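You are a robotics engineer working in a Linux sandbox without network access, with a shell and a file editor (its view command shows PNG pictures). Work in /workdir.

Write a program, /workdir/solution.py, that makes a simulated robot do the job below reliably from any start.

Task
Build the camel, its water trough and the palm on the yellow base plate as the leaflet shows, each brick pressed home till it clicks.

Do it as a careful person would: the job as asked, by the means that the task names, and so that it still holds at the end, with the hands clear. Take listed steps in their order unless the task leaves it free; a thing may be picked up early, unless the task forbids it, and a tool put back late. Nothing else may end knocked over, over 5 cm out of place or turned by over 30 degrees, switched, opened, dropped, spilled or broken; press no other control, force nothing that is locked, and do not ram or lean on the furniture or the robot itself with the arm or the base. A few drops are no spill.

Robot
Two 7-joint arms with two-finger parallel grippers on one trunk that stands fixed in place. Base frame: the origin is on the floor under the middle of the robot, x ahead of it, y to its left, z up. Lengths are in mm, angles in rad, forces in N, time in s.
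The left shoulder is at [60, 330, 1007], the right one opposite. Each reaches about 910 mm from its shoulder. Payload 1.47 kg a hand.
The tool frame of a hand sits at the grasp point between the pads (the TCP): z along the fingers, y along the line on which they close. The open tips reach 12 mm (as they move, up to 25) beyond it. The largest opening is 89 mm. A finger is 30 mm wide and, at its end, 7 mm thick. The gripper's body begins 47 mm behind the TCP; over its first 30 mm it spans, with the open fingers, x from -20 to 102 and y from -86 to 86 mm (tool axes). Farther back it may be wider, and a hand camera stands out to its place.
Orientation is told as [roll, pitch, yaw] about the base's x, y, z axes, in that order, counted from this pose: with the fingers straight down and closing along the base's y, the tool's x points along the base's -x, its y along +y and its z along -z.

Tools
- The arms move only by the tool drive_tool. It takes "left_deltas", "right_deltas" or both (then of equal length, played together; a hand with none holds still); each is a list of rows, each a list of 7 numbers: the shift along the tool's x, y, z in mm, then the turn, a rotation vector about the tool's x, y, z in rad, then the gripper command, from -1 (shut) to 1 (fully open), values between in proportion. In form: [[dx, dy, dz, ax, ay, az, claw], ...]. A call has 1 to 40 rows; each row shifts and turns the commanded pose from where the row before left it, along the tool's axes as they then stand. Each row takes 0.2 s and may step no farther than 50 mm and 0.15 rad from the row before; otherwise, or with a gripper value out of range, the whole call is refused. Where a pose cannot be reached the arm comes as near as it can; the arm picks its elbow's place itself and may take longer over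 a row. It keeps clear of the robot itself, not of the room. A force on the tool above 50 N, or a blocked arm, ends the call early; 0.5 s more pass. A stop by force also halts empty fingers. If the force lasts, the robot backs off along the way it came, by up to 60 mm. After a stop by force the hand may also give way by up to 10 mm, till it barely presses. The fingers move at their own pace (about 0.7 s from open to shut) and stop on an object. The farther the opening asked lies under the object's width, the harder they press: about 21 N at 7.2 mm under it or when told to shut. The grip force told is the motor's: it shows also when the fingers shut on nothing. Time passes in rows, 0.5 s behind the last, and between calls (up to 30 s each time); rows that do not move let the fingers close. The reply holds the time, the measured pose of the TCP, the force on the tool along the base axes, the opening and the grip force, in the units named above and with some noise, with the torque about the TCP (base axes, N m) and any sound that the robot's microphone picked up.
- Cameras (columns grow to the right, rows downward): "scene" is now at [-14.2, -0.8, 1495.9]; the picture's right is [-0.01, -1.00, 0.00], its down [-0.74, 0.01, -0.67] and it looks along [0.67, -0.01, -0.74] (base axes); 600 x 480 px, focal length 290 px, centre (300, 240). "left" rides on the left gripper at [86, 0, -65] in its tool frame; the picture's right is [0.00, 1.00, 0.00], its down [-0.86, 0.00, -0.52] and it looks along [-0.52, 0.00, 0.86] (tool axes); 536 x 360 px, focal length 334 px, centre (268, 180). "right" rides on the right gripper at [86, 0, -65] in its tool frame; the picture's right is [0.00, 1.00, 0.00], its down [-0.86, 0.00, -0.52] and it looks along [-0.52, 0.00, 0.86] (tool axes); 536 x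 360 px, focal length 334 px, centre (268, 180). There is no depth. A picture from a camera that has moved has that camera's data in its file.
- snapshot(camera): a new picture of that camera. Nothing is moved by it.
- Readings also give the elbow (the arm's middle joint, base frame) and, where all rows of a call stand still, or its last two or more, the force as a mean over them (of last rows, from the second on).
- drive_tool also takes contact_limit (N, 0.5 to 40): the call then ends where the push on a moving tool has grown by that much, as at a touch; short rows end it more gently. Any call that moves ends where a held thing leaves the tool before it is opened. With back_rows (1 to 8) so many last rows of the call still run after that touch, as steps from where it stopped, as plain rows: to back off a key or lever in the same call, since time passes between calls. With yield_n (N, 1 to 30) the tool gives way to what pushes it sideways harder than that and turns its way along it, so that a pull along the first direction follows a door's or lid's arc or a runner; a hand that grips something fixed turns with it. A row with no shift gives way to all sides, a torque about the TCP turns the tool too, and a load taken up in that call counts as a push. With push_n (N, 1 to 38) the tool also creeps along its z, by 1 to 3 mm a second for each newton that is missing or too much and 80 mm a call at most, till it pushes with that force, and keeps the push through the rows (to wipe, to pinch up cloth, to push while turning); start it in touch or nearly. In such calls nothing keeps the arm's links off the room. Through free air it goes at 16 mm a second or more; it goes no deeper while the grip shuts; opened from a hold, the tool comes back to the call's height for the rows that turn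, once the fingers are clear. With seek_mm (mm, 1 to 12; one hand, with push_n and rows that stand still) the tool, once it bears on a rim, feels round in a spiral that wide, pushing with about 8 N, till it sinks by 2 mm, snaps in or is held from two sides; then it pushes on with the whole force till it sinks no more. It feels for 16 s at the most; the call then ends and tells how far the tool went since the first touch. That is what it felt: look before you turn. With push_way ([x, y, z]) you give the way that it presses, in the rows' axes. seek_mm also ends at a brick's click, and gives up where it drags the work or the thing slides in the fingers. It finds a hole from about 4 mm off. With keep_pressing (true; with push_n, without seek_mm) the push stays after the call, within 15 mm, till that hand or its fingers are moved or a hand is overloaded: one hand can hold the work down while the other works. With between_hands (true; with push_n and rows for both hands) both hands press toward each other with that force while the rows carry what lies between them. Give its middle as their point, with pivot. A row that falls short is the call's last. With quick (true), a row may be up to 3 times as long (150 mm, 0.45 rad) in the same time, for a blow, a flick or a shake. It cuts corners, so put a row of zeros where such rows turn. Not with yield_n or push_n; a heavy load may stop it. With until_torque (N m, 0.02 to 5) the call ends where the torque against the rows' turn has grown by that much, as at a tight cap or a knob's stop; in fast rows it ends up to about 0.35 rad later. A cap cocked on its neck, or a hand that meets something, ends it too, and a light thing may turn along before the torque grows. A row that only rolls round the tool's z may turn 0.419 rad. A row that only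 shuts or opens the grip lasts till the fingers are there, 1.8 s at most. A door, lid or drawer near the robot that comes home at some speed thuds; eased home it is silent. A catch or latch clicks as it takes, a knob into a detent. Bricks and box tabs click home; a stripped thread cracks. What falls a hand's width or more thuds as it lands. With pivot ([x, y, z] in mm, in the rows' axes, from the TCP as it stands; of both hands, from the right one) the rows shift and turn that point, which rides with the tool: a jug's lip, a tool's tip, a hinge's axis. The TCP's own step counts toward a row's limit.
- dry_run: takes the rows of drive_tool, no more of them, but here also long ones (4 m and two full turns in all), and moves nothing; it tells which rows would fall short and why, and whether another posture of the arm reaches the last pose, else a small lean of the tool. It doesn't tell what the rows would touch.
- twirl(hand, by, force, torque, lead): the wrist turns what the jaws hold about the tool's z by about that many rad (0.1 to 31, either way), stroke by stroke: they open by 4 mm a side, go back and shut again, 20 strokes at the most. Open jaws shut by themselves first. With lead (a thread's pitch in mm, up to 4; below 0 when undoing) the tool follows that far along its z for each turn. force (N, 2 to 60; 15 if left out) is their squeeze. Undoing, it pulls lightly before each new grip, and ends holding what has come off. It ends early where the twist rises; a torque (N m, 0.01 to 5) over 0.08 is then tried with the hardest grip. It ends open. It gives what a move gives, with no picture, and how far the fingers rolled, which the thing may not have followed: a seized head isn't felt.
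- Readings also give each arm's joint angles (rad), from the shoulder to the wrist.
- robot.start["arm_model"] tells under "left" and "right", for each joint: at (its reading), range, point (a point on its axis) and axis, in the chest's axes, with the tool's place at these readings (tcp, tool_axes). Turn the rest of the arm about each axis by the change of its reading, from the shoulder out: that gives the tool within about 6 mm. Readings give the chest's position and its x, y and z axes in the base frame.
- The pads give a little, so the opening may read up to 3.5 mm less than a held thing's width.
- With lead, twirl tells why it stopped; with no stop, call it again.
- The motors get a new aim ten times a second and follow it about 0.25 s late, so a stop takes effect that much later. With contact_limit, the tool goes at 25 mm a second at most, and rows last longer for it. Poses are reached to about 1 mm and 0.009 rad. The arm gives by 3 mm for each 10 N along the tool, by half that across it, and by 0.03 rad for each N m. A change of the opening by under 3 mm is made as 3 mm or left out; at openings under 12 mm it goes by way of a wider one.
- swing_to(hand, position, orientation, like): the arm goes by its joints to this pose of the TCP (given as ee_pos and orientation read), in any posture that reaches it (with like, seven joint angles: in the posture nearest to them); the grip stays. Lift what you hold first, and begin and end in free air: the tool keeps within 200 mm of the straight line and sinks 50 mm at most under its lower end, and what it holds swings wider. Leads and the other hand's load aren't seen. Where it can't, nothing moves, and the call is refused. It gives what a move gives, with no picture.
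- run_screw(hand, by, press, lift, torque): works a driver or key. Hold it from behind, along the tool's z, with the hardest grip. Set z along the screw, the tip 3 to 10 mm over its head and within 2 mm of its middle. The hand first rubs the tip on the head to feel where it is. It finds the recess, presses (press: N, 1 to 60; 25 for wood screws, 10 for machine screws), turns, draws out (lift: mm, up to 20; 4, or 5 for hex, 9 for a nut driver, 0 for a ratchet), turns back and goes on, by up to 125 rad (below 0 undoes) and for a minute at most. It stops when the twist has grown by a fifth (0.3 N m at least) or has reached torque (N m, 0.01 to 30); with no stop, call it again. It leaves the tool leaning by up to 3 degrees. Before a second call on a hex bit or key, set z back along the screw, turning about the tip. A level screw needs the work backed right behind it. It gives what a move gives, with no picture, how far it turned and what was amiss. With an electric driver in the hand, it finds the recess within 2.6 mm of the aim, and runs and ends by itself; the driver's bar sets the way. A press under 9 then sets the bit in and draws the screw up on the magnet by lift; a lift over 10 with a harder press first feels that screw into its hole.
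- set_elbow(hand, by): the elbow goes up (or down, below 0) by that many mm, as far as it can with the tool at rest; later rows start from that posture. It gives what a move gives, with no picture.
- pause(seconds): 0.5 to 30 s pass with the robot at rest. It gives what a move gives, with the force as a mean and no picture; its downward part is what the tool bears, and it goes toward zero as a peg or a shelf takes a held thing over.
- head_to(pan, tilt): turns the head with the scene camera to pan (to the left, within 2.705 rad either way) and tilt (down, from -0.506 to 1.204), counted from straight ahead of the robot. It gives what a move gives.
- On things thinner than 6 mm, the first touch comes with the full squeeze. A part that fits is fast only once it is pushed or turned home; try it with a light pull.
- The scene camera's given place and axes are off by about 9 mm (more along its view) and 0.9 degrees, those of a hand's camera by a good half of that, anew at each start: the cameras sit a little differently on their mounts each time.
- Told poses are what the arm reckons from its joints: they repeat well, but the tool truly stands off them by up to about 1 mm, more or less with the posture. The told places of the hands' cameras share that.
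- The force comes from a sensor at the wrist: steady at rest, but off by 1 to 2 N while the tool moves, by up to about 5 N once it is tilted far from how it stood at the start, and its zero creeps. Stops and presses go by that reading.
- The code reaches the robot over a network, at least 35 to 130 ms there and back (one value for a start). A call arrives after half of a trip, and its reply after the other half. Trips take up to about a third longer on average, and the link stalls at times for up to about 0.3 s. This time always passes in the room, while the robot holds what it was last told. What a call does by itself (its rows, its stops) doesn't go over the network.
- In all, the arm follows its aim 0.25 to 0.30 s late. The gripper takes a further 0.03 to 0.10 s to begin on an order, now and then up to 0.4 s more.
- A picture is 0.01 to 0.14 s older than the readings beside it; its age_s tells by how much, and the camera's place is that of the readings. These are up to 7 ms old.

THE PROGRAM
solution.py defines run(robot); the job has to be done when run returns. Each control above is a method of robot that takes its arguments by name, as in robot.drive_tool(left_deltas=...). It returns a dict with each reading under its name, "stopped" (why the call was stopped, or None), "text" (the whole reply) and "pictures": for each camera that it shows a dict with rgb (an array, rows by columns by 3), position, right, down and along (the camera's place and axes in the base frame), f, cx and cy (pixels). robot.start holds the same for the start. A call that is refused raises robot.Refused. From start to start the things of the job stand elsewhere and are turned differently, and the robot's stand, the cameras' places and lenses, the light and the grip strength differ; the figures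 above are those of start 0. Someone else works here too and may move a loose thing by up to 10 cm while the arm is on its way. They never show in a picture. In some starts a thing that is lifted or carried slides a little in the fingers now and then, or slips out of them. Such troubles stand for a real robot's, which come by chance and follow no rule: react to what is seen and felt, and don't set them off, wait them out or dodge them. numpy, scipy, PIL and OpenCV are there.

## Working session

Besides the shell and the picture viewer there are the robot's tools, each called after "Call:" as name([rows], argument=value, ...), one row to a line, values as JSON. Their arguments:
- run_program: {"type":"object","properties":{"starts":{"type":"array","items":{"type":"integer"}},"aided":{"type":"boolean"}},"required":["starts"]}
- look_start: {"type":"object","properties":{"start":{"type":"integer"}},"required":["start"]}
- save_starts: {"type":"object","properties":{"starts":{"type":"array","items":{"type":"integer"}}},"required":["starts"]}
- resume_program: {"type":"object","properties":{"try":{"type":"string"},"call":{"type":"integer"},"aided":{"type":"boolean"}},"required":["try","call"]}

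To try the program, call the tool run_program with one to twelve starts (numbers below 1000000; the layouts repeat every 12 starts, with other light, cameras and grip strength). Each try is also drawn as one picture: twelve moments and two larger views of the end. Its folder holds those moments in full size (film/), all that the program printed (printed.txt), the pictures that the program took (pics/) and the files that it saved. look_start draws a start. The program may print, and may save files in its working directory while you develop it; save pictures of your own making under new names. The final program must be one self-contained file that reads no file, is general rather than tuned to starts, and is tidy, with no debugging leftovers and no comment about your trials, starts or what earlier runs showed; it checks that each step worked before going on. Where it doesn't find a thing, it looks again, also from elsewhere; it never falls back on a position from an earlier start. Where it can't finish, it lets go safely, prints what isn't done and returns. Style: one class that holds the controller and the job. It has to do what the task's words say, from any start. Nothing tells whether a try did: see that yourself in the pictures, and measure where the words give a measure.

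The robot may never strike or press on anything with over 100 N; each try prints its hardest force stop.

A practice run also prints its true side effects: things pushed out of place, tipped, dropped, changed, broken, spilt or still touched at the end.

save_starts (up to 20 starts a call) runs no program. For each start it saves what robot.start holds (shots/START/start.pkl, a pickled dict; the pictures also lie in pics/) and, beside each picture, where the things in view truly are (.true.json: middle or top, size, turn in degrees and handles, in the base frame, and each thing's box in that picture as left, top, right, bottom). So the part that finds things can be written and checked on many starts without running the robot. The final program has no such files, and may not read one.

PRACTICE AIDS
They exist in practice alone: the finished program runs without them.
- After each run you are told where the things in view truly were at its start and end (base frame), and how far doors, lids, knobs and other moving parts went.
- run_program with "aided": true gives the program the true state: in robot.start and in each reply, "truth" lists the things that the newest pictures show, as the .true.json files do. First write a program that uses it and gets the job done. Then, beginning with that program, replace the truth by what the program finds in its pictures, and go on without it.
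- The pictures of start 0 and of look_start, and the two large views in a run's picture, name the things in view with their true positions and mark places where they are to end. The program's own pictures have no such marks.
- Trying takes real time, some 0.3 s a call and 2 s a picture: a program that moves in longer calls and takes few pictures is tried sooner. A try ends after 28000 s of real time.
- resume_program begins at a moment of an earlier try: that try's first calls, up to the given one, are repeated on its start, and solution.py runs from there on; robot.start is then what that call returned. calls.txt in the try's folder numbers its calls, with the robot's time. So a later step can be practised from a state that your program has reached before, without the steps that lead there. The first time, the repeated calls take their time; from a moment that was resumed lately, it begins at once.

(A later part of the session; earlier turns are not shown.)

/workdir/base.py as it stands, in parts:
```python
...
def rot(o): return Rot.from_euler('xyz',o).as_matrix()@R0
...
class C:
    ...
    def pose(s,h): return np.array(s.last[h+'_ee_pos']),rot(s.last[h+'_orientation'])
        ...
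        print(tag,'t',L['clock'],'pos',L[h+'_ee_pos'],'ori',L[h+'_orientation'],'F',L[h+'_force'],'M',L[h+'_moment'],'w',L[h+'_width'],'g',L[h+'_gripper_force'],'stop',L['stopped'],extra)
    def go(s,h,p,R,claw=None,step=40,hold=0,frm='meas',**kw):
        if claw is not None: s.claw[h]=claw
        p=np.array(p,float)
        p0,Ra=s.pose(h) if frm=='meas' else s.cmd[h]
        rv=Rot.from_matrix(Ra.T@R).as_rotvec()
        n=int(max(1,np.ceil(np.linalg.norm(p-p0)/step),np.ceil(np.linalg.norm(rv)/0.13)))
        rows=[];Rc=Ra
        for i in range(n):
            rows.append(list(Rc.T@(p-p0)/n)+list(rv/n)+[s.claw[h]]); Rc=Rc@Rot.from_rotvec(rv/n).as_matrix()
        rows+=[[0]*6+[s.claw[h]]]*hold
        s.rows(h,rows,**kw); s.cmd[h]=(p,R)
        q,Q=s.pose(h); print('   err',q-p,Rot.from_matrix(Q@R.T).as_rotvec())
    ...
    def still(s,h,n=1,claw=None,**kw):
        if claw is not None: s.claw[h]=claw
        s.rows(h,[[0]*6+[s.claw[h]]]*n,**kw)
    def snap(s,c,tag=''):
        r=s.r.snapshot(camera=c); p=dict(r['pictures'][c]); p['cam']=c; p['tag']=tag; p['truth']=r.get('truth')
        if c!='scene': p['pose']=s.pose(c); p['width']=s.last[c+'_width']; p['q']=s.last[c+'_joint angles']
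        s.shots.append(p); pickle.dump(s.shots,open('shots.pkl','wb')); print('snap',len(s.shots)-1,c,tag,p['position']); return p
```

```bash
cd /workdir; ls runs/003_start0; head -40 runs/003_start0/printed.txt | cut -c1-170
cat > mont.py <<'E'
import pickle,sys,cv2,numpy as np
def mont(ims,cols,out,scale=1,labels=None):
    ims=[cv2.resize(np.ascontiguousarray(i),None,fx=scale,fy=scale,interpolation=cv2.INTER_CUBIC if scale>1 else cv2.INTER_AREA) for i in ims]
    H=max(i.shape[0] for i in ims);W=max(i.shape[1] for i in ims)
    rows=-(-len(ims)//cols); M=np.zeros((H*rows,W*cols,3),np.uint8)
    for k,i in enumerate(ims):
        y,x=H*(k//cols),W*(k%cols); M[y:y+i.shape[0],x:x+i.shape[1]]=i
        cv2.putText(M,str(labels[k] if labels else k),(x+3,y+14),0,0.5,(255,0,255),1)
    cv2.imwrite(out,M[:,:,::-1])
if __name__=='__main__':
    S=pickle.load(open(sys.argv[1]+'/shots.pkl','rb'))
    idx=eval(sys.argv[2]); mont([S[i]['rgb'] for i in idx],int(sys.argv[3]),'tmp/m.png',float(sys.argv[4]) if len(sys.argv)>4 else 1,[f"{i} {S[i]['tag']}" for i in idx])
E
python3 mont.py runs/003_start0 "[0,1,2,3,4,5,7,8,9,11,12,13]" 3
```

```text
calls.txt
film
film.png
pics
printed.txt
shots.pkl
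solution.py
 t 2.6 pos [620.6, -59.8, 900.4] ori [0.004, 0.002, -1.045] F [-0.3, -0.1, 0.2] M [0.01, -0.05, 0.01] w 88.7 g 0.1 stop None {}
   err [0.6 0.2 0.4] [ 0.004 -0.002  0.002]
 t 3.6 pos [620.1, -59.9, 900.1] ori [0.002, 0.002, -1.047] F [-0.1, 0.1, 0.1] M [-0.02, -0.02, 0.0] w 88.7 g 0.1 stop None {'left_mean force': [0.0, 0.13, 0.21], 'right_
 t 4.7 pos [620.1, -59.9, 900.1] ori [0.002, 0.002, -1.047] F [-0.1, 0.1, 0.2] M [-0.01, -0.01, 0.0] w 88.7 g 0.0 stop None {'left_mean force': [-0.01, 0.09, 0.18], 'righ
 t 5.5 pos [620.1, -59.9, 900.1] ori [0.002, 0.002, -1.047] F [0.0, -0.1, 0.2] M [0.0, 0.0, 0.0] w 88.7 g 0.1 stop None {}
 t 6.4 pos [620.2, -59.9, 900.1] ori [0.002, 0.002, -1.047] F [0.0, 0.0, 0.1] M [0.0, 0.01, 0.0] w 88.7 g 0.1 stop None {}
 t 7.2 pos [619.3, -58.7, 900.2] ori [0.002, 0.002, -1.047] F [-0.1, -0.1, 0.2] M [0.02, -0.01, 0.01] w 88.7 g 0.0 stop None {}
 t 8.1 pos [619.4, -58.8, 900.2] ori [0.002, 0.002, -1.047] F [-0.1, -0.1, 0.0] M [0.01, -0.02, 0.0] w 88.7 g 0.0 stop None {}
 t 8.9 pos [619.4, -58.8, 900.1] ori [0.002, 0.002, -1.047] F [-0.1, 0.0, 0.1] M [0.0, -0.01, 0.0] w 88.7 g 0.2 stop None {}
 t 9.7 pos [619.4, -58.7, 900.0] ori [-0.01, -0.002, -1.047] F [-0.1, 0.0, 0.2] M [0.0, -0.02, 0.01] w 88.7 g 0.0 stop None {}
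 t 12.2 pos [660.4, -60.0, 850.1] ori [-0.004, 0.002, -1.974] F [-0.1, 0.1, 0.1] M [-0.02, 0.0, 0.0] w 88.7 g 0.1 stop None {}
   err [0.4 0.  0.1] [ 0.003  0.003 -0.002]
 t 13.0 pos [660.2, -59.9, 850.3] ori [-0.004, 0.004, -1.972] F [-0.1, -0.2, 0.4] M [0.03, -0.02, 0.0] w 88.7 g 0.1 stop None {}
   err [0.2 0.1 0.3] [0.005 0.002 0.   ]
snap 0 right  [694.   18.2 915.9]
 t 14.2 pos [660.2, -60.5, 810.2] ori [0.009, -0.002, -1.972] F [-0.1, 0.1, 0.4] M [-0.03, -0.02, -0.01] w 88.7 g 0.0 stop None {}
   err [ 0.2 -0.5  0.2] [-0.005 -0.008  0.   ]
 t 15.0 pos [660.1, -59.5, 809.8] ori [-0.002, 0.0, -1.972] F [0.0, 0.5, 0.2] M [-0.05, 0.01, 0.02] w 88.7 g 0.2 stop None {}
   err [ 0.1  0.5 -0.2] [0.001 0.002 0.   ]
snap 1 right  [694.4  18.  875.2]
 t 16.9 pos [659.2, -59.8, 830.2] ori [0.262, -0.004, -1.391] F [-0.1, 0.5, -0.2] M [-0.03, 0.01, -0.01] w 88.7 g 0.1 stop None {}
   err [-0.8  0.2  0.2] [-0.004 -0.001  0.005]
 t 17.8 pos [660.3, -60.6, 830.2] ori [0.263, 0.006, -1.401] F [-0.2, -0.2, 0.1] M [0.02, -0.01, 0.0] w 88.7 g 0.0 stop None {}
   err [ 0.3 -0.6  0.2] [ 0.006 -0.    -0.005]
snap 2 right  [629.2  20.  893.9]
 t 20.2 pos [660.0, -60.2, 830.4] ori [-0.001, -0.002, -0.524] F [0.2, 0.1, 0.2] M [-0.01, 0.02, 0.0] w 88.7 g 0.1 stop None {}
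   err [ 0.  -0.2  0.4] [-0.002 -0.001 -0.   ]
 t 21.1 pos [659.8, -59.3, 829.2] ori [-0.001, -0.002, -0.524] F [-0.1, 0.0, 0.4] M [0.0, -0.02, 0.0] w 88.7 g 0.0 stop None {}
   err [-0.2  0.7 -0.8] [-0.002 -0.001 -0.   ]
snap 3 right  [585.3 -17.2 894.6]
 t 23.1 pos [660.4, -61.0, 829.9] ori [0.002, 0.003, 0.173] F [0.0, 0.0, 0.3] M [0.0, 0.0, -0.01] w 88.7 g 0.1 stop None {}
   err [ 0.4 -1.  -0.1] [ 0.001  0.003 -0.002]
 t 23.9 pos [659.5, -59.4, 829.9] ori [0.002, 0.003, 0.171] F [0.0, 0.0, 0.3] M [-0.01, 0.0, 0.0] w 88.7 g 0.0 stop None {}
   err [-0.5  0.6 -0.1] [ 0.001  0.003 -0.004]
snap 4 right  [574.7 -75.5 895.4]
 t 28.1 pos [660.1, -59.8, 830.6] ori [0.002, 0.0, -1.92] F [0.2, 0.1, 0.2] M [-0.01, 0.03, 0.0] w 88.7 g 0.1 stop None {}
   err [0.1 0.2 0.6] [-0.001 -0.002 -0.   ]
 t 28.9 pos [660.1, -59.7, 830.4] ori [0.002, 0.002, -1.918] F [-0.1, 0.1, 0.2] M [-0.02, -0.02, -0.01] w 88.7 g 0.0 stop None {}
   err [0.1 0.3 0.4] [ 0.001 -0.003  0.002]
snap 5 right  [689.4  20.3 895.5]
```

View /workdir/tmp/m.png

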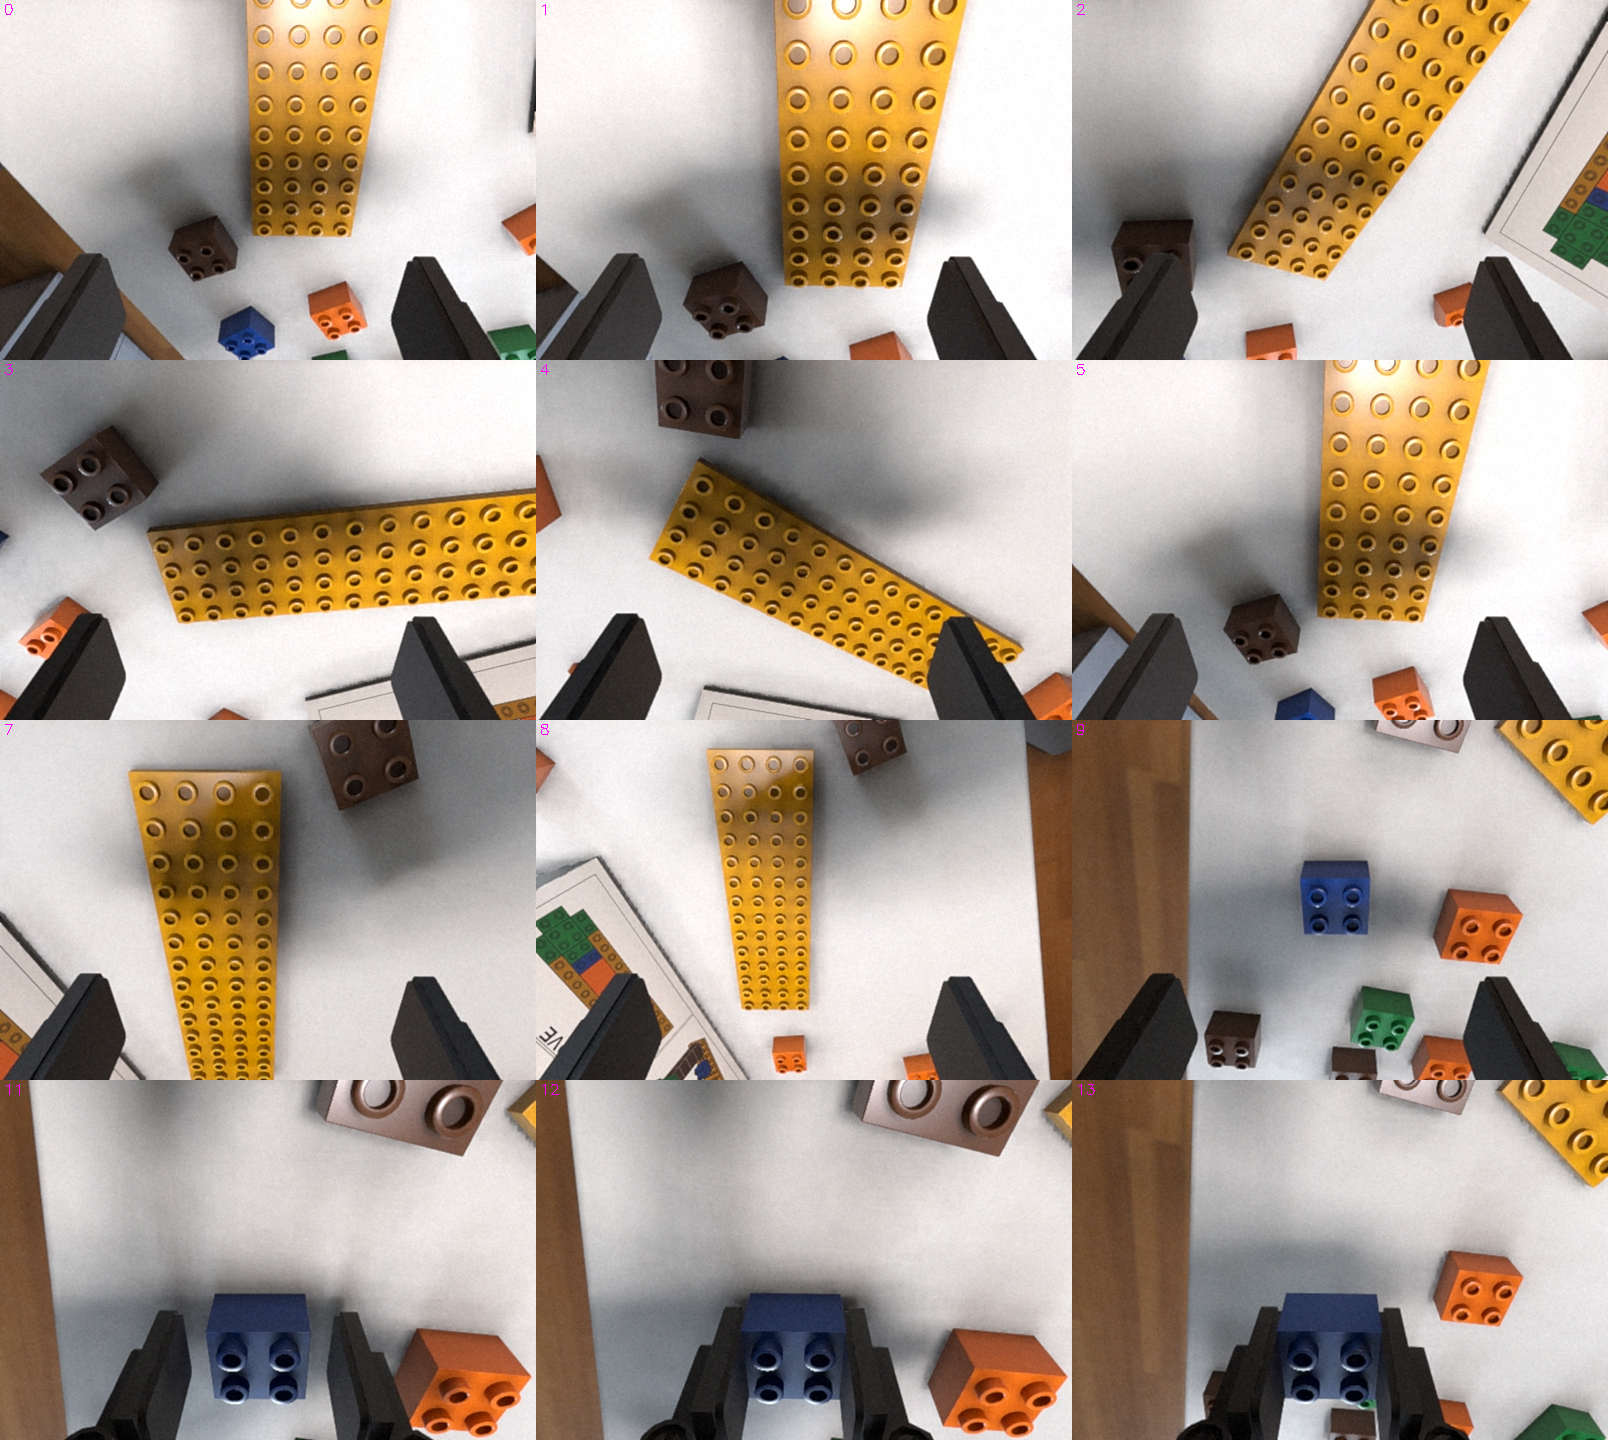

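```bash
cd /workdir; sed -i "s/frm='meas',\*\*kw/frm='cmd',**kw/; s/s.rows(h,rows,\*\*kw); s.cmd\[h\]=(p,R)/s.rows(h,rows,**kw); s.cmd[h]=(p,R) if not s.last['stopped'] else s.pose(h)/" base.py
cat > e2.py <<'E'
def run(robot):
    c=C(robot); h='right'
    d=np.radians
    R=rot([0,0,d(-90)])
    c.go(h,(600,30,800),R,hold=1)
    for cl in (1,0.44,-0.28,-1):
        c.go(h,(600,30,772),R,claw=cl,hold=4)
        c.go(h,(600,30,745),R,contact_limit=3,step=1)
        print(c.last['text'].split('right_elbow')[1][:400])
        c.still(h,3)
        c.go(h,(600,30,790),R,hold=1)
    R=rot([0,0,d(-113)])
    c.go(h,(671.7,-93.7,820),R,claw=0.85,hold=1); c.snap(h)
    c.go(h,(671.7,-93.7,770),R,hold=1)
    c.go(h,(671.7,-93.7,745),R,contact_limit=3,step=1)
    z=c.pose(h)[0][2]+6
    c.go(h,(671.7,-93.7,z),R,hold=1); c.snap(h)
    c.still(h,4,claw=-1); c.snap(h)
    c.go(h,(671.7,-93.7,z+35),R,hold=1); c.snap(h)
    R=rot([0,0,d(-90)])
    c.go(h,(600,-40,z+35),R,hold=1,step=20); c.snap(h)
    c.go(h,(600,-40,z),R,hold=1,step=10)
    c.still(h,4,claw=0.85)
    c.go(h,(600,-40,830),R,hold=1); c.snap(h)
    R=rot([0,0,d(-76)])
    c.go(h,(586,-197,830),R,claw=0.1,hold=1)
    c.go(h,(586,-197,772),R,hold=1)
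    c.still(h,4,claw=-1); c.snap(h)
    c.go(h,(586,-197,815),R,hold=1)
    R=rot([0,0,d(-90)])
    c.go(h,(600,-8,815),R,hold=1); c.snap(h)
    c.go(h,(600,-8,788),R,hold=1); c.snap(h)
    for i in range(16):
        c.go(h,(600,-8,788-1.2*(i+1)),R,hold=2)
        if c.last['stopped'] or abs(c.last[h+'_force'][2])>32: break
    print(c.last['text'])
    c.snap(h)
    c.still(h,4,claw=0.1)
    c.go(h,(600,-8,830),R,hold=1); c.snap(h)
    c.snap('scene')
E
cat base.py e2.py > solution.py
```

```text
(no output)
```

Call:
run_program(starts=[0], aided=true)

```text
start 0: the program ran to its end; ended at 85 s after 63 calls; force stops 0; side effects: none; picture: runs/004_start0/film.png
truly, at the start (base frame, mm): yellow base plate middle [703.0, -20.0, 745.0], turned -113.0 degrees; brown two-by-two brick middle [598.0, -106.0, 752.0], turned 91.0 degrees; brown two-by-two brick middle [632.0, -339.0, 752.0], turned -82.0 degrees; blue two-by-two brick middle [586.0, -197.0, 752.0], turned -76.0 degrees; orange two-by-two brick middle [758.0, 145.0, 752.0], turned -107.0 degrees; orange two-by-two brick middle [660.0, -197.0, 752.0], turned 97.0 degrees; orange two-by-eight brick middle [648.0, 274.0, 752.0], turned -97.0 degrees; orange two-by-two sloped brick middle [800.0, -174.0, 752.0], turned -70.0 degrees; red two-by-two brick middle [579.0, 357.0, 752.0], turned 107.0 degrees; orange two-by-two sloped brick middle [557.0, 294.0, 752.0], turned 94.0 degrees; orange two-by-two brick middle [690.0, -311.0, 752.0], turned -87.0 degrees; white two-by-two brick middle [637.0, -399.0, 752.0], turned -102.0 degrees; orange two-by-two brick middle [681.0, 467.0, 752.0], turned -113.0 degrees; orange two-by-three sloped brick middle [645.0, -463.0,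 752.0], turned -108.0 degrees; brown two-by-two brick middle [724.0, 312.0, 752.0], turned 78.0 degrees; brown two-by-two brick middle [546.0, -322.0, 752.0], turned -83.0 degrees
truly, at the end (base frame, mm): yellow base plate middle [602.0, 42.0, 745.0], turned -90.0 degrees; brown two-by-two brick middle [598.0, -106.0, 752.0], turned 91.0 degrees; brown two-by-two brick middle [632.0, -339.0, 752.0], turned -82.0 degrees; blue two-by-two brick middle [602.0, -7.0, 762.0], turned -90.0 degrees; orange two-by-two brick middle [758.0, 145.0, 752.0], turned -107.0 degrees; orange two-by-two brick middle [660.0, -197.0, 752.0], turned 97.0 degrees; orange two-by-eight brick middle [648.0, 274.0, 752.0], turned -97.0 degrees; orange two-by-two sloped brick middle [800.0, -174.0, 752.0], turned -70.0 degrees; red two-by-two brick middle [579.0, 357.0, 752.0], turned 107.0 degrees; orange two-by-two sloped brick middle [557.0, 294.0, 752.0], turned 94.0 degrees; orange two-by-two brick middle [690.0, -311.0, 752.0], turned -87.0 degrees; orange two-by-two brick middle [681.0, 467.0, 752.0], turned -113.0 degrees; brown two-by-two brick middle [724.0, 312.0, 752.0], turned 78.0 degrees; brown two-by-two brick middle [546.0, -322.0, 752.0], turned -83.0 degrees; brown two-by-two brick middle [582.0, 189.0, 752.0], turned -64.0 degrees; brown two-by-two brick middle [576.0, 439.0, 752.0], turned 97.0 degrees
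rce': [-0.19, -0.14, 0.1], 'right_mean force': [-3.26, -1.29, 11.63]}
   err [1.1 1.6 8.2] [ 0.007 -0.002 -0.003]
 t 77.2 pos [602.0, -6.0, 781.9] ori [0.004, 0.007, -1.574] F [-3.4, -1.9, 14.0] M [-0.07, 0.18, 0.02] w 31.5 g 20.7 stop None {'left_mean force': [-0.16, -0.08, 0.11], 'right_mean force': [-3.54, -1.86, 13.86]}
   err [2.  2.  9.5] [ 0.007 -0.004 -0.003]
 t 78.5 pos [602.5, -5.7, 781.8] ori [0.005, 0.009, -1.574] F [-3.7, -2.1, 15.5] M [-0.01, 0.18, 0.03] w 31.5 g 20.4 stop None {'left_mean force': [-0.2, -0.12, 0.06], 'right_mean force': [-3.84, -2.15, 15.36]}
   err [ 2.5  2.3 10.6] [ 0.009 -0.005 -0.003]
 t 79.7 pos [602.6, -5.8, 781.7] ori [0.007, 0.011, -1.574] F [-3.3, -1.4, 16.4] M [-0.02, 0.17, 0.02] w 31.5 g 20.8 stop None {'left_mean force': [-0.16, -0.09, 0.1], 'right_mean force': [-3.42, -1.48, 16.28]}
   err [ 2.6  2.2 11.7] [ 0.011 -0.007 -0.003]
 t 81.0 pos [602.6, -5.8, 781.7] ori [0.007, 0.011, -1.574] F [-4.0, -1.9, 17.7] M [-0.03, 0.18, 0.02] w 31.5 g 20.6 stop None {'left_mean force': [-0.15, -0.12, 0.11], 'right_mean force': [-4.1, -1.85, 17.76]}
   err [ 2.6  2.2 12.9] [ 0.011 -0.007 -0.003]
clock: 81.0
left_ee_pos: [299.2, 650.8, 994.7]
left_orientation: [0.0, 0.0, 0.0]
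left_force: [-0.1, 0.1, 0.1]
left_mean force: [-0.15, -0.12, 0.11]
left_moment: [-0.02, -0.01, -0.01]
left_width: 88.7
left_gripper_force: 0.0
left_joint angles: [-0.478, -0.272, -0.412, 2.218, -0.117, 1.175, 2.311]
left_elbow: [21.9, 334.0, 1302.2]
right_ee_pos: [602.6, -5.8, 781.7]
right_orientation: [0.007, 0.011, -1.574]
right_force: [-4.0, -1.9, 17.7]
right_mean force: [-4.1, -1.85, 17.76]
right_moment: [-0.03, 0.18, 0.02]
right_width: 31.5
right_gripper_force: 20.6
right_joint angles: [0.654, 0.763, -0.154, 1.497, 0.145, 0.881, -1.115]
right_elbow: [255.1, -189.8, 1183.0]
right joints allow a turn about the tool's z of: [4.538, -2.443]
chest position: [-0.5, -0.1, 1006.8]
chest axes: [[1.0, 0.0, 0.0004], [0.0, 1.0, 0.0], [-0.0004, 0.0, 1.0]]
head pan, tilt: [-0.009, 0.831]
snap 9 right  [602.8  78.7 848. ]
 t 83.2 pos [602.7, -6.1, 781.7] ori [0.007, 0.011, -1.574] F [0.0, 0.3, 0.4] M [-0.06, 0.01, 0.01] w 48.8 g 0.0 stop None {'left_mean force': [-0.05, -0.04, 0.04], 'right_mean force': [0.02, 0.12, 0.47]}
 t 84.5 pos [600.0, -7.3, 830.1] ori [-0.002, 0.002, -1.576] F [-0.2, 0.1, 0.4] M [-0.03, -0.03, 0.01] w 48.8 g 0.0 stop None {}
   err [0.  0.7 0.1] [ 0.002  0.002 -0.005]
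snap 10 right  [600.5  77.6 895.2]
snap 11 scene  [ -14.2   -0.8 1495.9]
```

```bash
cd /workdir; cat > sh.py <<'E'
import sys,re
t=open(sys.argv[1]+'/printed.txt').read()
t=re.sub(r"'(left|right)_mean force': \[[^\]]*\],? ?","",t); t=t.replace(' stop None {}','').replace(', ',',')
L=[l for l in t.split('\n') if not re.match(r'(left_|right_|chest|head|right joints|left joints|clock|: \[)',l) and l.strip() and (len(sys.argv)>4 or not l.startswith('   err'))]
a,b=int(sys.argv[2]),int(sys.argv[3])
print('\n'.join(l[:230] for l in L[a:b]))
E
python3 sh.py runs/004_start0 0 80; python3 mont.py runs/004_start0 "[1,2,3,4,5,7,8,9,10]" 3
```

```text
 t 3.5 pos [599.5,29.9,799.0] ori [-0.002,0.0,-1.573] F [0.0,-0.1,-0.2] M [0.01,0.0,0.0] w 88.7 g 0.1
 t 5.2 pos [600.0,30.4,771.5] ori [0.0,0.002,-1.571] F [0.0,0.0,0.1] M [-0.01,0.0,0.0] w 88.7 g 0.1
 t 10.3 pos [599.5,30.1,752.4] ori [0.0,0.0,-1.571] F [-0.4,-0.1,0.7] M [-0.02,-0.06,0.0] w 88.7 g 0.0 stop stopped in row 22 (right hand): the force on the tool changed by as much as was asked; the commanded pose now lies on the 
stopped in row 22 (right hand): the force on the tool changed by as much as was asked; the commanded pose now lies on the row's line,as far along as the tool got
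 t 11.5 pos [599.5,30.2,752.4] ori [0.0,0.0,-1.571] F [-0.4,0.0,0.5] M [-0.02,-0.04,0.0] w 88.7 g 0.0
 t 12.6 pos [600.4,30.2,790.3] ori [0.0,0.002,-1.571] F [0.0,0.1,0.2] M [-0.02,0.0,0.0] w 88.7 g 0.0
 t 14.2 pos [599.8,30.0,771.5] ori [0.0,0.002,-1.571] F [-0.1,0.2,0.1] M [-0.03,-0.01,0.01] w 64.0 g 0.0
 t 17.7 pos [600.5,30.2,760.2] ori [0.0,0.0,-1.571] F [-0.2,-0.1,0.7] M [-0.02,-0.03,0.0] w 64.0 g 0.1 stop stopped in row 14 (right hand): the force on the tool changed by as much as was asked; the commanded pose now lies on the 
stopped in row 14 (right hand): the force on the tool changed by as much as was asked; the commanded pose now lies on the row's line,as far along as the tool got
 t 19.0 pos [600.5,30.2,760.2] ori [0.0,0.002,-1.571] F [-0.2,-0.1,0.4] M [-0.01,-0.02,0.0] w 64.0 g 0.0
 t 20.2 pos [600.0,30.2,789.8] ori [0.0,0.002,-1.571] F [-0.2,-0.1,0.1] M [0.0,-0.03,0.0] w 64.0 g 0.1
 t 21.8 pos [600.1,29.7,772.0] ori [0.0,0.002,-1.571] F [0.0,0.1,0.3] M [-0.01,0.0,0.01] w 31.9 g 0.1
 t 24.4 pos [600.1,29.8,764.9] ori [0.0,0.0,-1.571] F [-0.1,-0.1,0.6] M [0.0,-0.01,0.0] w 31.9 g 0.1 stop stopped in row 10 (right hand): the force on the tool changed by as much as was asked; the commanded pose now lies on the ro
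stopped in row 10 (right hand): the force on the tool changed by as much as was asked; the commanded pose now lies on the row's line,as far along as the tool got
 t 25.6 pos [600.1,29.8,764.9] ori [0.0,0.002,-1.571] F [-0.2,-0.1,0.3] M [0.0,-0.01,0.0] w 31.9 g 0.1
 t 26.6 pos [599.5,29.7,790.3] ori [0.0,0.002,-1.571] F [-0.2,0.0,0.3] M [0.0,-0.02,0.0] w 31.9 g 0.1
 t 28.3 pos [600.3,30.0,771.8] ori [0.0,0.002,-1.571] F [0.1,-0.1,0.1] M [0.02,0.01,0.0] w 0.0 g 16.9
 t 30.9 pos [600.2,30.1,764.5] ori [0.0,0.002,-1.571] F [-0.2,-0.2,0.7] M [0.01,-0.01,0.0] w 0.0 g 16.6 stop stopped in row 10 (right hand): the force on the tool changed by as much as was asked; the commanded pose now lies on the
stopped in row 10 (right hand): the force on the tool changed by as much as was asked; the commanded pose now lies on the row's line,as far along as the tool got
 t 32.1 pos [600.3,30.1,764.5] ori [0.0,0.002,-1.571] F [-0.1,0.0,0.4] M [-0.01,0.01,0.0] w 0.0 g 17.2
 t 33.2 pos [599.5,30.1,790.4] ori [0.002,0.002,-1.571] F [-0.2,-0.1,0.1] M [0.01,-0.03,-0.01] w 0.0 g 16.4
 t 34.8 pos [671.1,-93.6,820.1] ori [0.003,0.002,-1.969] F [-0.3,0.0,0.1] M [-0.01,-0.04,-0.01] w 82.8 g 0.1
snap 0 right  [704.5 -15.  885.4]
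 t 36.2 pos [671.7,-93.8,769.7] ori [0.003,0.0,-1.969] F [-0.2,-0.2,0.2] M [0.02,-0.03,0.0] w 82.8 g 0.1
 t 40.6 pos [671.8,-93.8,754.7] ori [0.002,0.0,-1.967] F [0.2,-0.1,1.1] M [0.0,0.02,0.01] w 82.8 g 0.0 stop stopped in row 19 (right hand): the force on the tool changed by as much as was asked; the commanded pose now lies on the 
 t 41.7 pos [671.0,-92.8,760.2] ori [0.003,0.0,-1.976] F [-0.1,-0.2,0.1] M [0.03,-0.02,0.0] w 82.8 g 0.1
snap 1 right  [705.  -14.9 825.5]
 t 43.7 pos [671.3,-93.8,760.5] ori [0.001,0.0,-1.976] F [-0.3,-0.5,0.3] M [0.05,-0.03,0.01] w 63.6 g 21.0
snap 2 right  [705.3 -15.7 826.1]
 t 45.0 pos [671.4,-93.3,796.0] ori [0.001,0.0,-1.976] F [-0.3,-0.1,-0.3] M [-0.02,-0.03,0.0] w 63.6 g 20.7
snap 3 right  [705.6 -15.1 861.1]
 t 47.0 pos [599.7,-39.8,796.0] ori [0.0,0.004,-1.576] F [-0.4,0.3,-0.1] M [-0.07,-0.06,0.0] w 63.6 g 20.3
snap 4 right  [600.1  45.5 861.6]
 t 48.8 pos [599.7,-38.7,760.6] ori [0.002,0.004,-1.576] F [0.0,0.3,0.6] M [-0.03,-0.05,0.02] w 63.6 g 20.7
 t 50.4 pos [599.6,-39.2,760.3] ori [0.002,0.004,-1.576] F [-0.2,-0.1,0.3] M [0.02,-0.03,0.0] w 81.5 g 0.0
 t 51.6 pos [600.0,-39.8,830.2] ori [0.0,-0.001,-1.574] F [-0.2,0.0,0.4] M [-0.02,-0.02,0.0] w 81.5 g 0.1
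snap 5 right  [600.5  45.3 894.8]
 t 53.6 pos [585.0,-196.4,830.2] ori [-0.003,0.0,-1.33] F [0.0,-0.1,0.4] M [0.01,-0.01,0.0] w 48.8 g 0.1
 t 54.8 pos [585.3,-196.1,771.6] ori [-0.003,-0.002,-1.33] F [0.0,0.0,0.3] M [-0.01,0.0,0.01] w 48.8 g 0.1
 t 56.4 pos [585.2,-196.2,771.3] ori [-0.003,-0.002,-1.328] F [-0.2,-0.1,0.3] M [0.01,-0.02,0.0] w 31.5 g 21.2
snap 6 right  [ 564.6 -113.4  836.6]
 t 57.8 pos [585.2,-196.0,815.2] ori [-0.004,-0.001,-1.33] F [0.0,0.0,0.0] M [-0.01,0.0,0.0] w 31.5 g 20.8
 t 59.8 pos [600.2,-6.9,814.5] ori [0.0,0.003,-1.574] F [-0.1,-0.2,0.4] M [0.02,-0.01,0.0] w 31.5 g 20.7
snap 7 right  [600.7  77.5 880. ]
 t 61.0 pos [599.9,-7.2,786.5] ori [-0.002,0.002,-1.574] F [-0.2,0.1,0.1] M [-0.02,-0.01,0.0] w 31.5 g 20.9
snap 8 right  [600.6  77.9 852.7]
 t 62.3 pos [599.8,-7.2,786.2] ori [0.0,0.003,-1.574] F [-0.2,0.1,0.2] M [-0.01,-0.02,0.0] w 31.5 g 20.9
 t 63.5 pos [599.9,-7.1,785.4] ori [0.0,0.003,-1.574] F [-0.1,0.0,0.3] M [0.0,-0.01,0.01] w 31.5 g 21.1
 t 64.8 pos [599.8,-7.1,784.2] ori [0.0,0.003,-1.574] F [-0.1,-0.2,0.4] M [0.03,-0.01,0.01] w 31.5 g 21.1
 t 66.0 pos [599.7,-7.3,783.1] ori [0.0,0.003,-1.574] F [0.1,0.1,0.3] M [-0.02,0.02,0.01] w 31.5 g 20.5
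 t 67.3 pos [599.8,-7.1,782.0] ori [0.0,0.003,-1.574] F [0.0,0.0,0.2] M [-0.01,0.0,0.01] w 31.5 g 21.1
 t 68.5 pos [600.2,-6.9,781.7] ori [0.0,0.003,-1.574] F [-0.8,-0.6,3.0] M [0.03,0.04,0.02] w 31.5 g 21.3
 t 69.8 pos [600.5,-6.7,781.7] ori [0.0,0.005,-1.574] F [-1.2,-0.6,4.9] M [0.01,0.09,0.03] w 31.5 g 20.7
 t 71.0 pos [600.5,-6.8,781.7] ori [0.002,0.007,-1.574] F [-0.7,0.0,5.8] M [0.02,0.08,0.01] w 31.5 g 21.1
 t 72.3 pos [600.5,-6.8,781.7] ori [0.002,0.007,-1.574] F [-1.5,-0.3,7.3] M [-0.02,0.1,0.01] w 31.5 g 20.2
 t 73.5 pos [600.6,-6.7,781.7] ori [0.002,0.007,-1.574] F [-2.3,-0.9,9.1] M [-0.01,0.13,0.02] w 31.5 g 20.8
 t 74.7 pos [600.8,-6.7,781.6] ori [0.002,0.007,-1.574] F [-2.8,-1.1,10.3] M [-0.05,0.16,0.02] w 31.5 g 20.4
 t 76.0 pos [601.1,-6.4,781.8] ori [0.002,0.007,-1.574] F [-3.3,-1.1,11.6] M [-0.08,0.16,0.02] w 31.5 g 20.9
 t 77.2 pos [602.0,-6.0,781.9] ori [0.004,0.007,-1.574] F [-3.4,-1.9,14.0] M [-0.07,0.18,0.02] w 31.5 g 20.7
 t 78.5 pos [602.5,-5.7,781.8] ori [0.005,0.009,-1.574] F [-3.7,-2.1,15.5] M [-0.01,0.18,0.03] w 31.5 g 20.4
 t 79.7 pos [602.6,-5.8,781.7] ori [0.007,0.011,-1.574] F [-3.3,-1.4,16.4] M [-0.02,0.17,0.02] w 31.5 g 20.8
 t 81.0 pos [602.6,-5.8,781.7] ori [0.007,0.011,-1.574] F [-4.0,-1.9,17.7] M [-0.03,0.18,0.02] w 31.5 g 20.6
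snap 9 right  [602.8  78.7 848. ]
 t 83.2 pos [602.7,-6.1,781.7] ori [0.007,0.011,-1.574] F [0.0,0.3,0.4] M [-0.06,0.01,0.01] w 48.8 g 0.0
 t 84.5 pos [600.0,-7.3,830.1] ori [-0.002,0.002,-1.576] F [-0.2,0.1,0.4] M [-0.03,-0.03,0.01] w 48.8 g 0.0
snap 10 right  [600.5  77.6 895.2]
snap 11 scene  [ -14.2   -0.8 1495.9]
```

View /workdir/tmp/m.png

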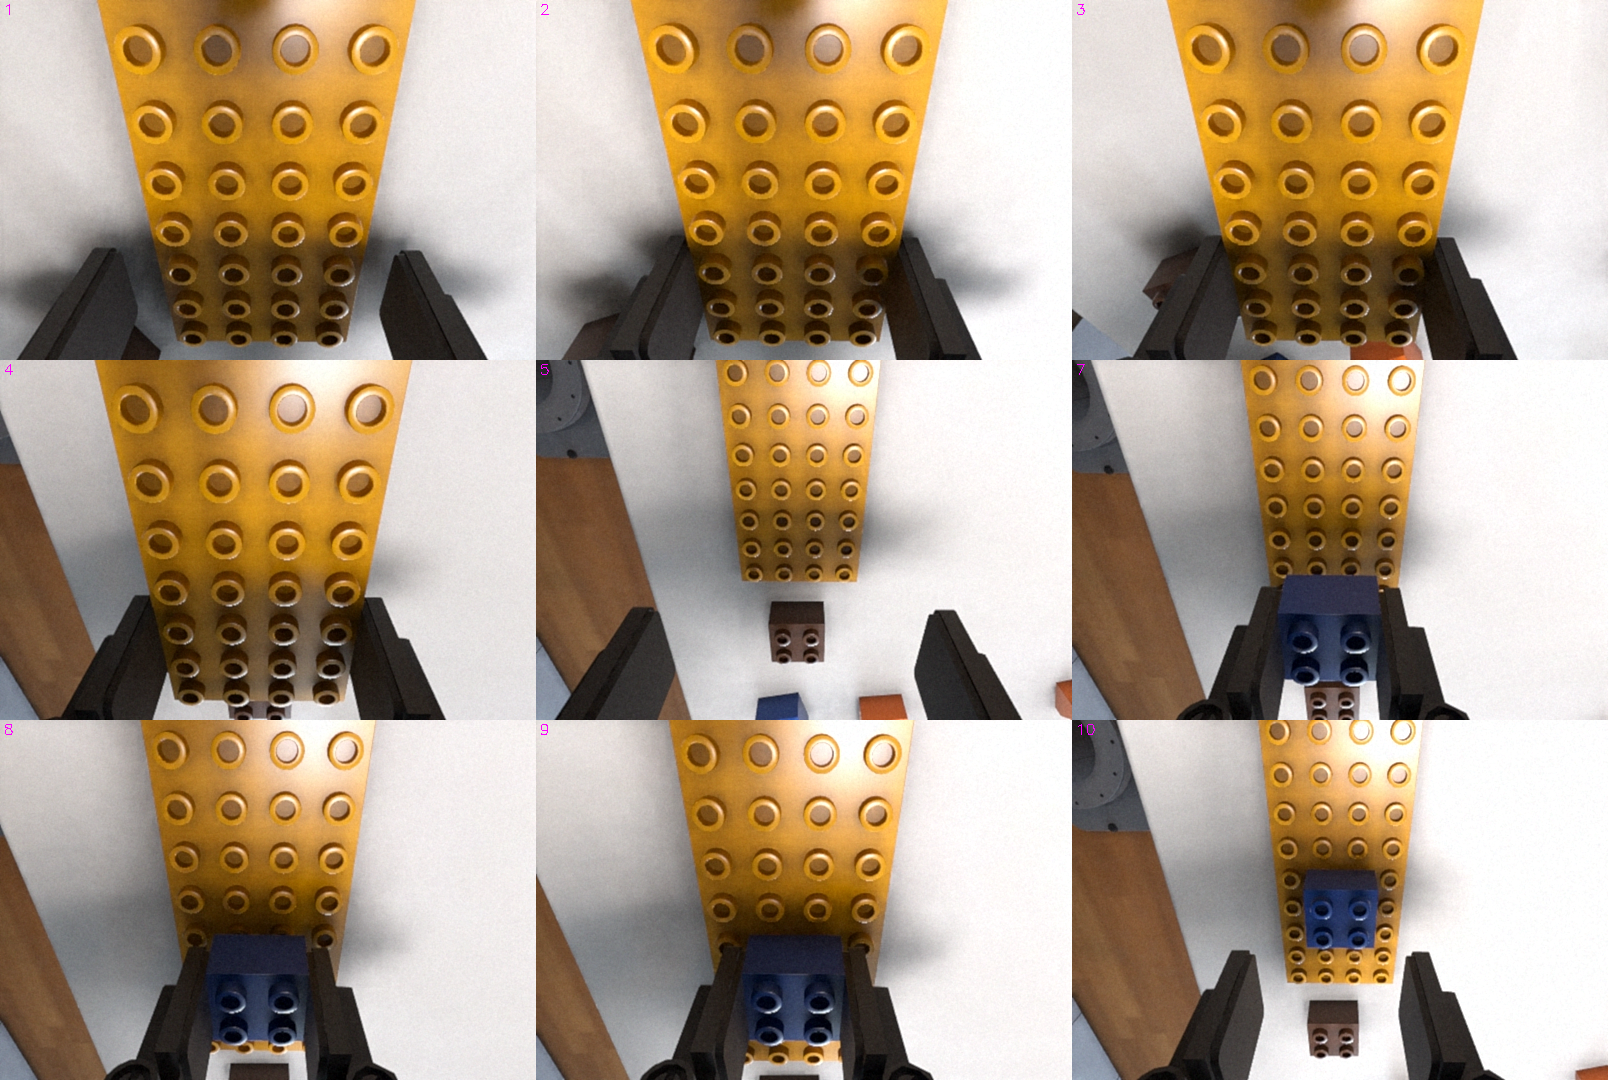

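```bash
cd /workdir
python3 -c "
import pickle,cv2,numpy as np
from mont import mont
S=pickle.load(open('runs/004_start0/shots.pkl','rb'))
T=pickle.load(open('runs/003_start0/shots.pkl','rb'))
L=cv2.imread('runs/002_start0/pics/011_right.png')[::-1,::-1,::-1]
mont([S[1]['rgb'][10:150,170:330],S[1]['rgb'][200:340,170:330],T[11]['rgb'][205:345,180:340],T[11]['rgb'][220:360,376:536],T[11]['rgb'][0:140,340:500],L[220:360,376:536]],3,'tmp/m.png',3.3)
"
```

```text
(no output)
```

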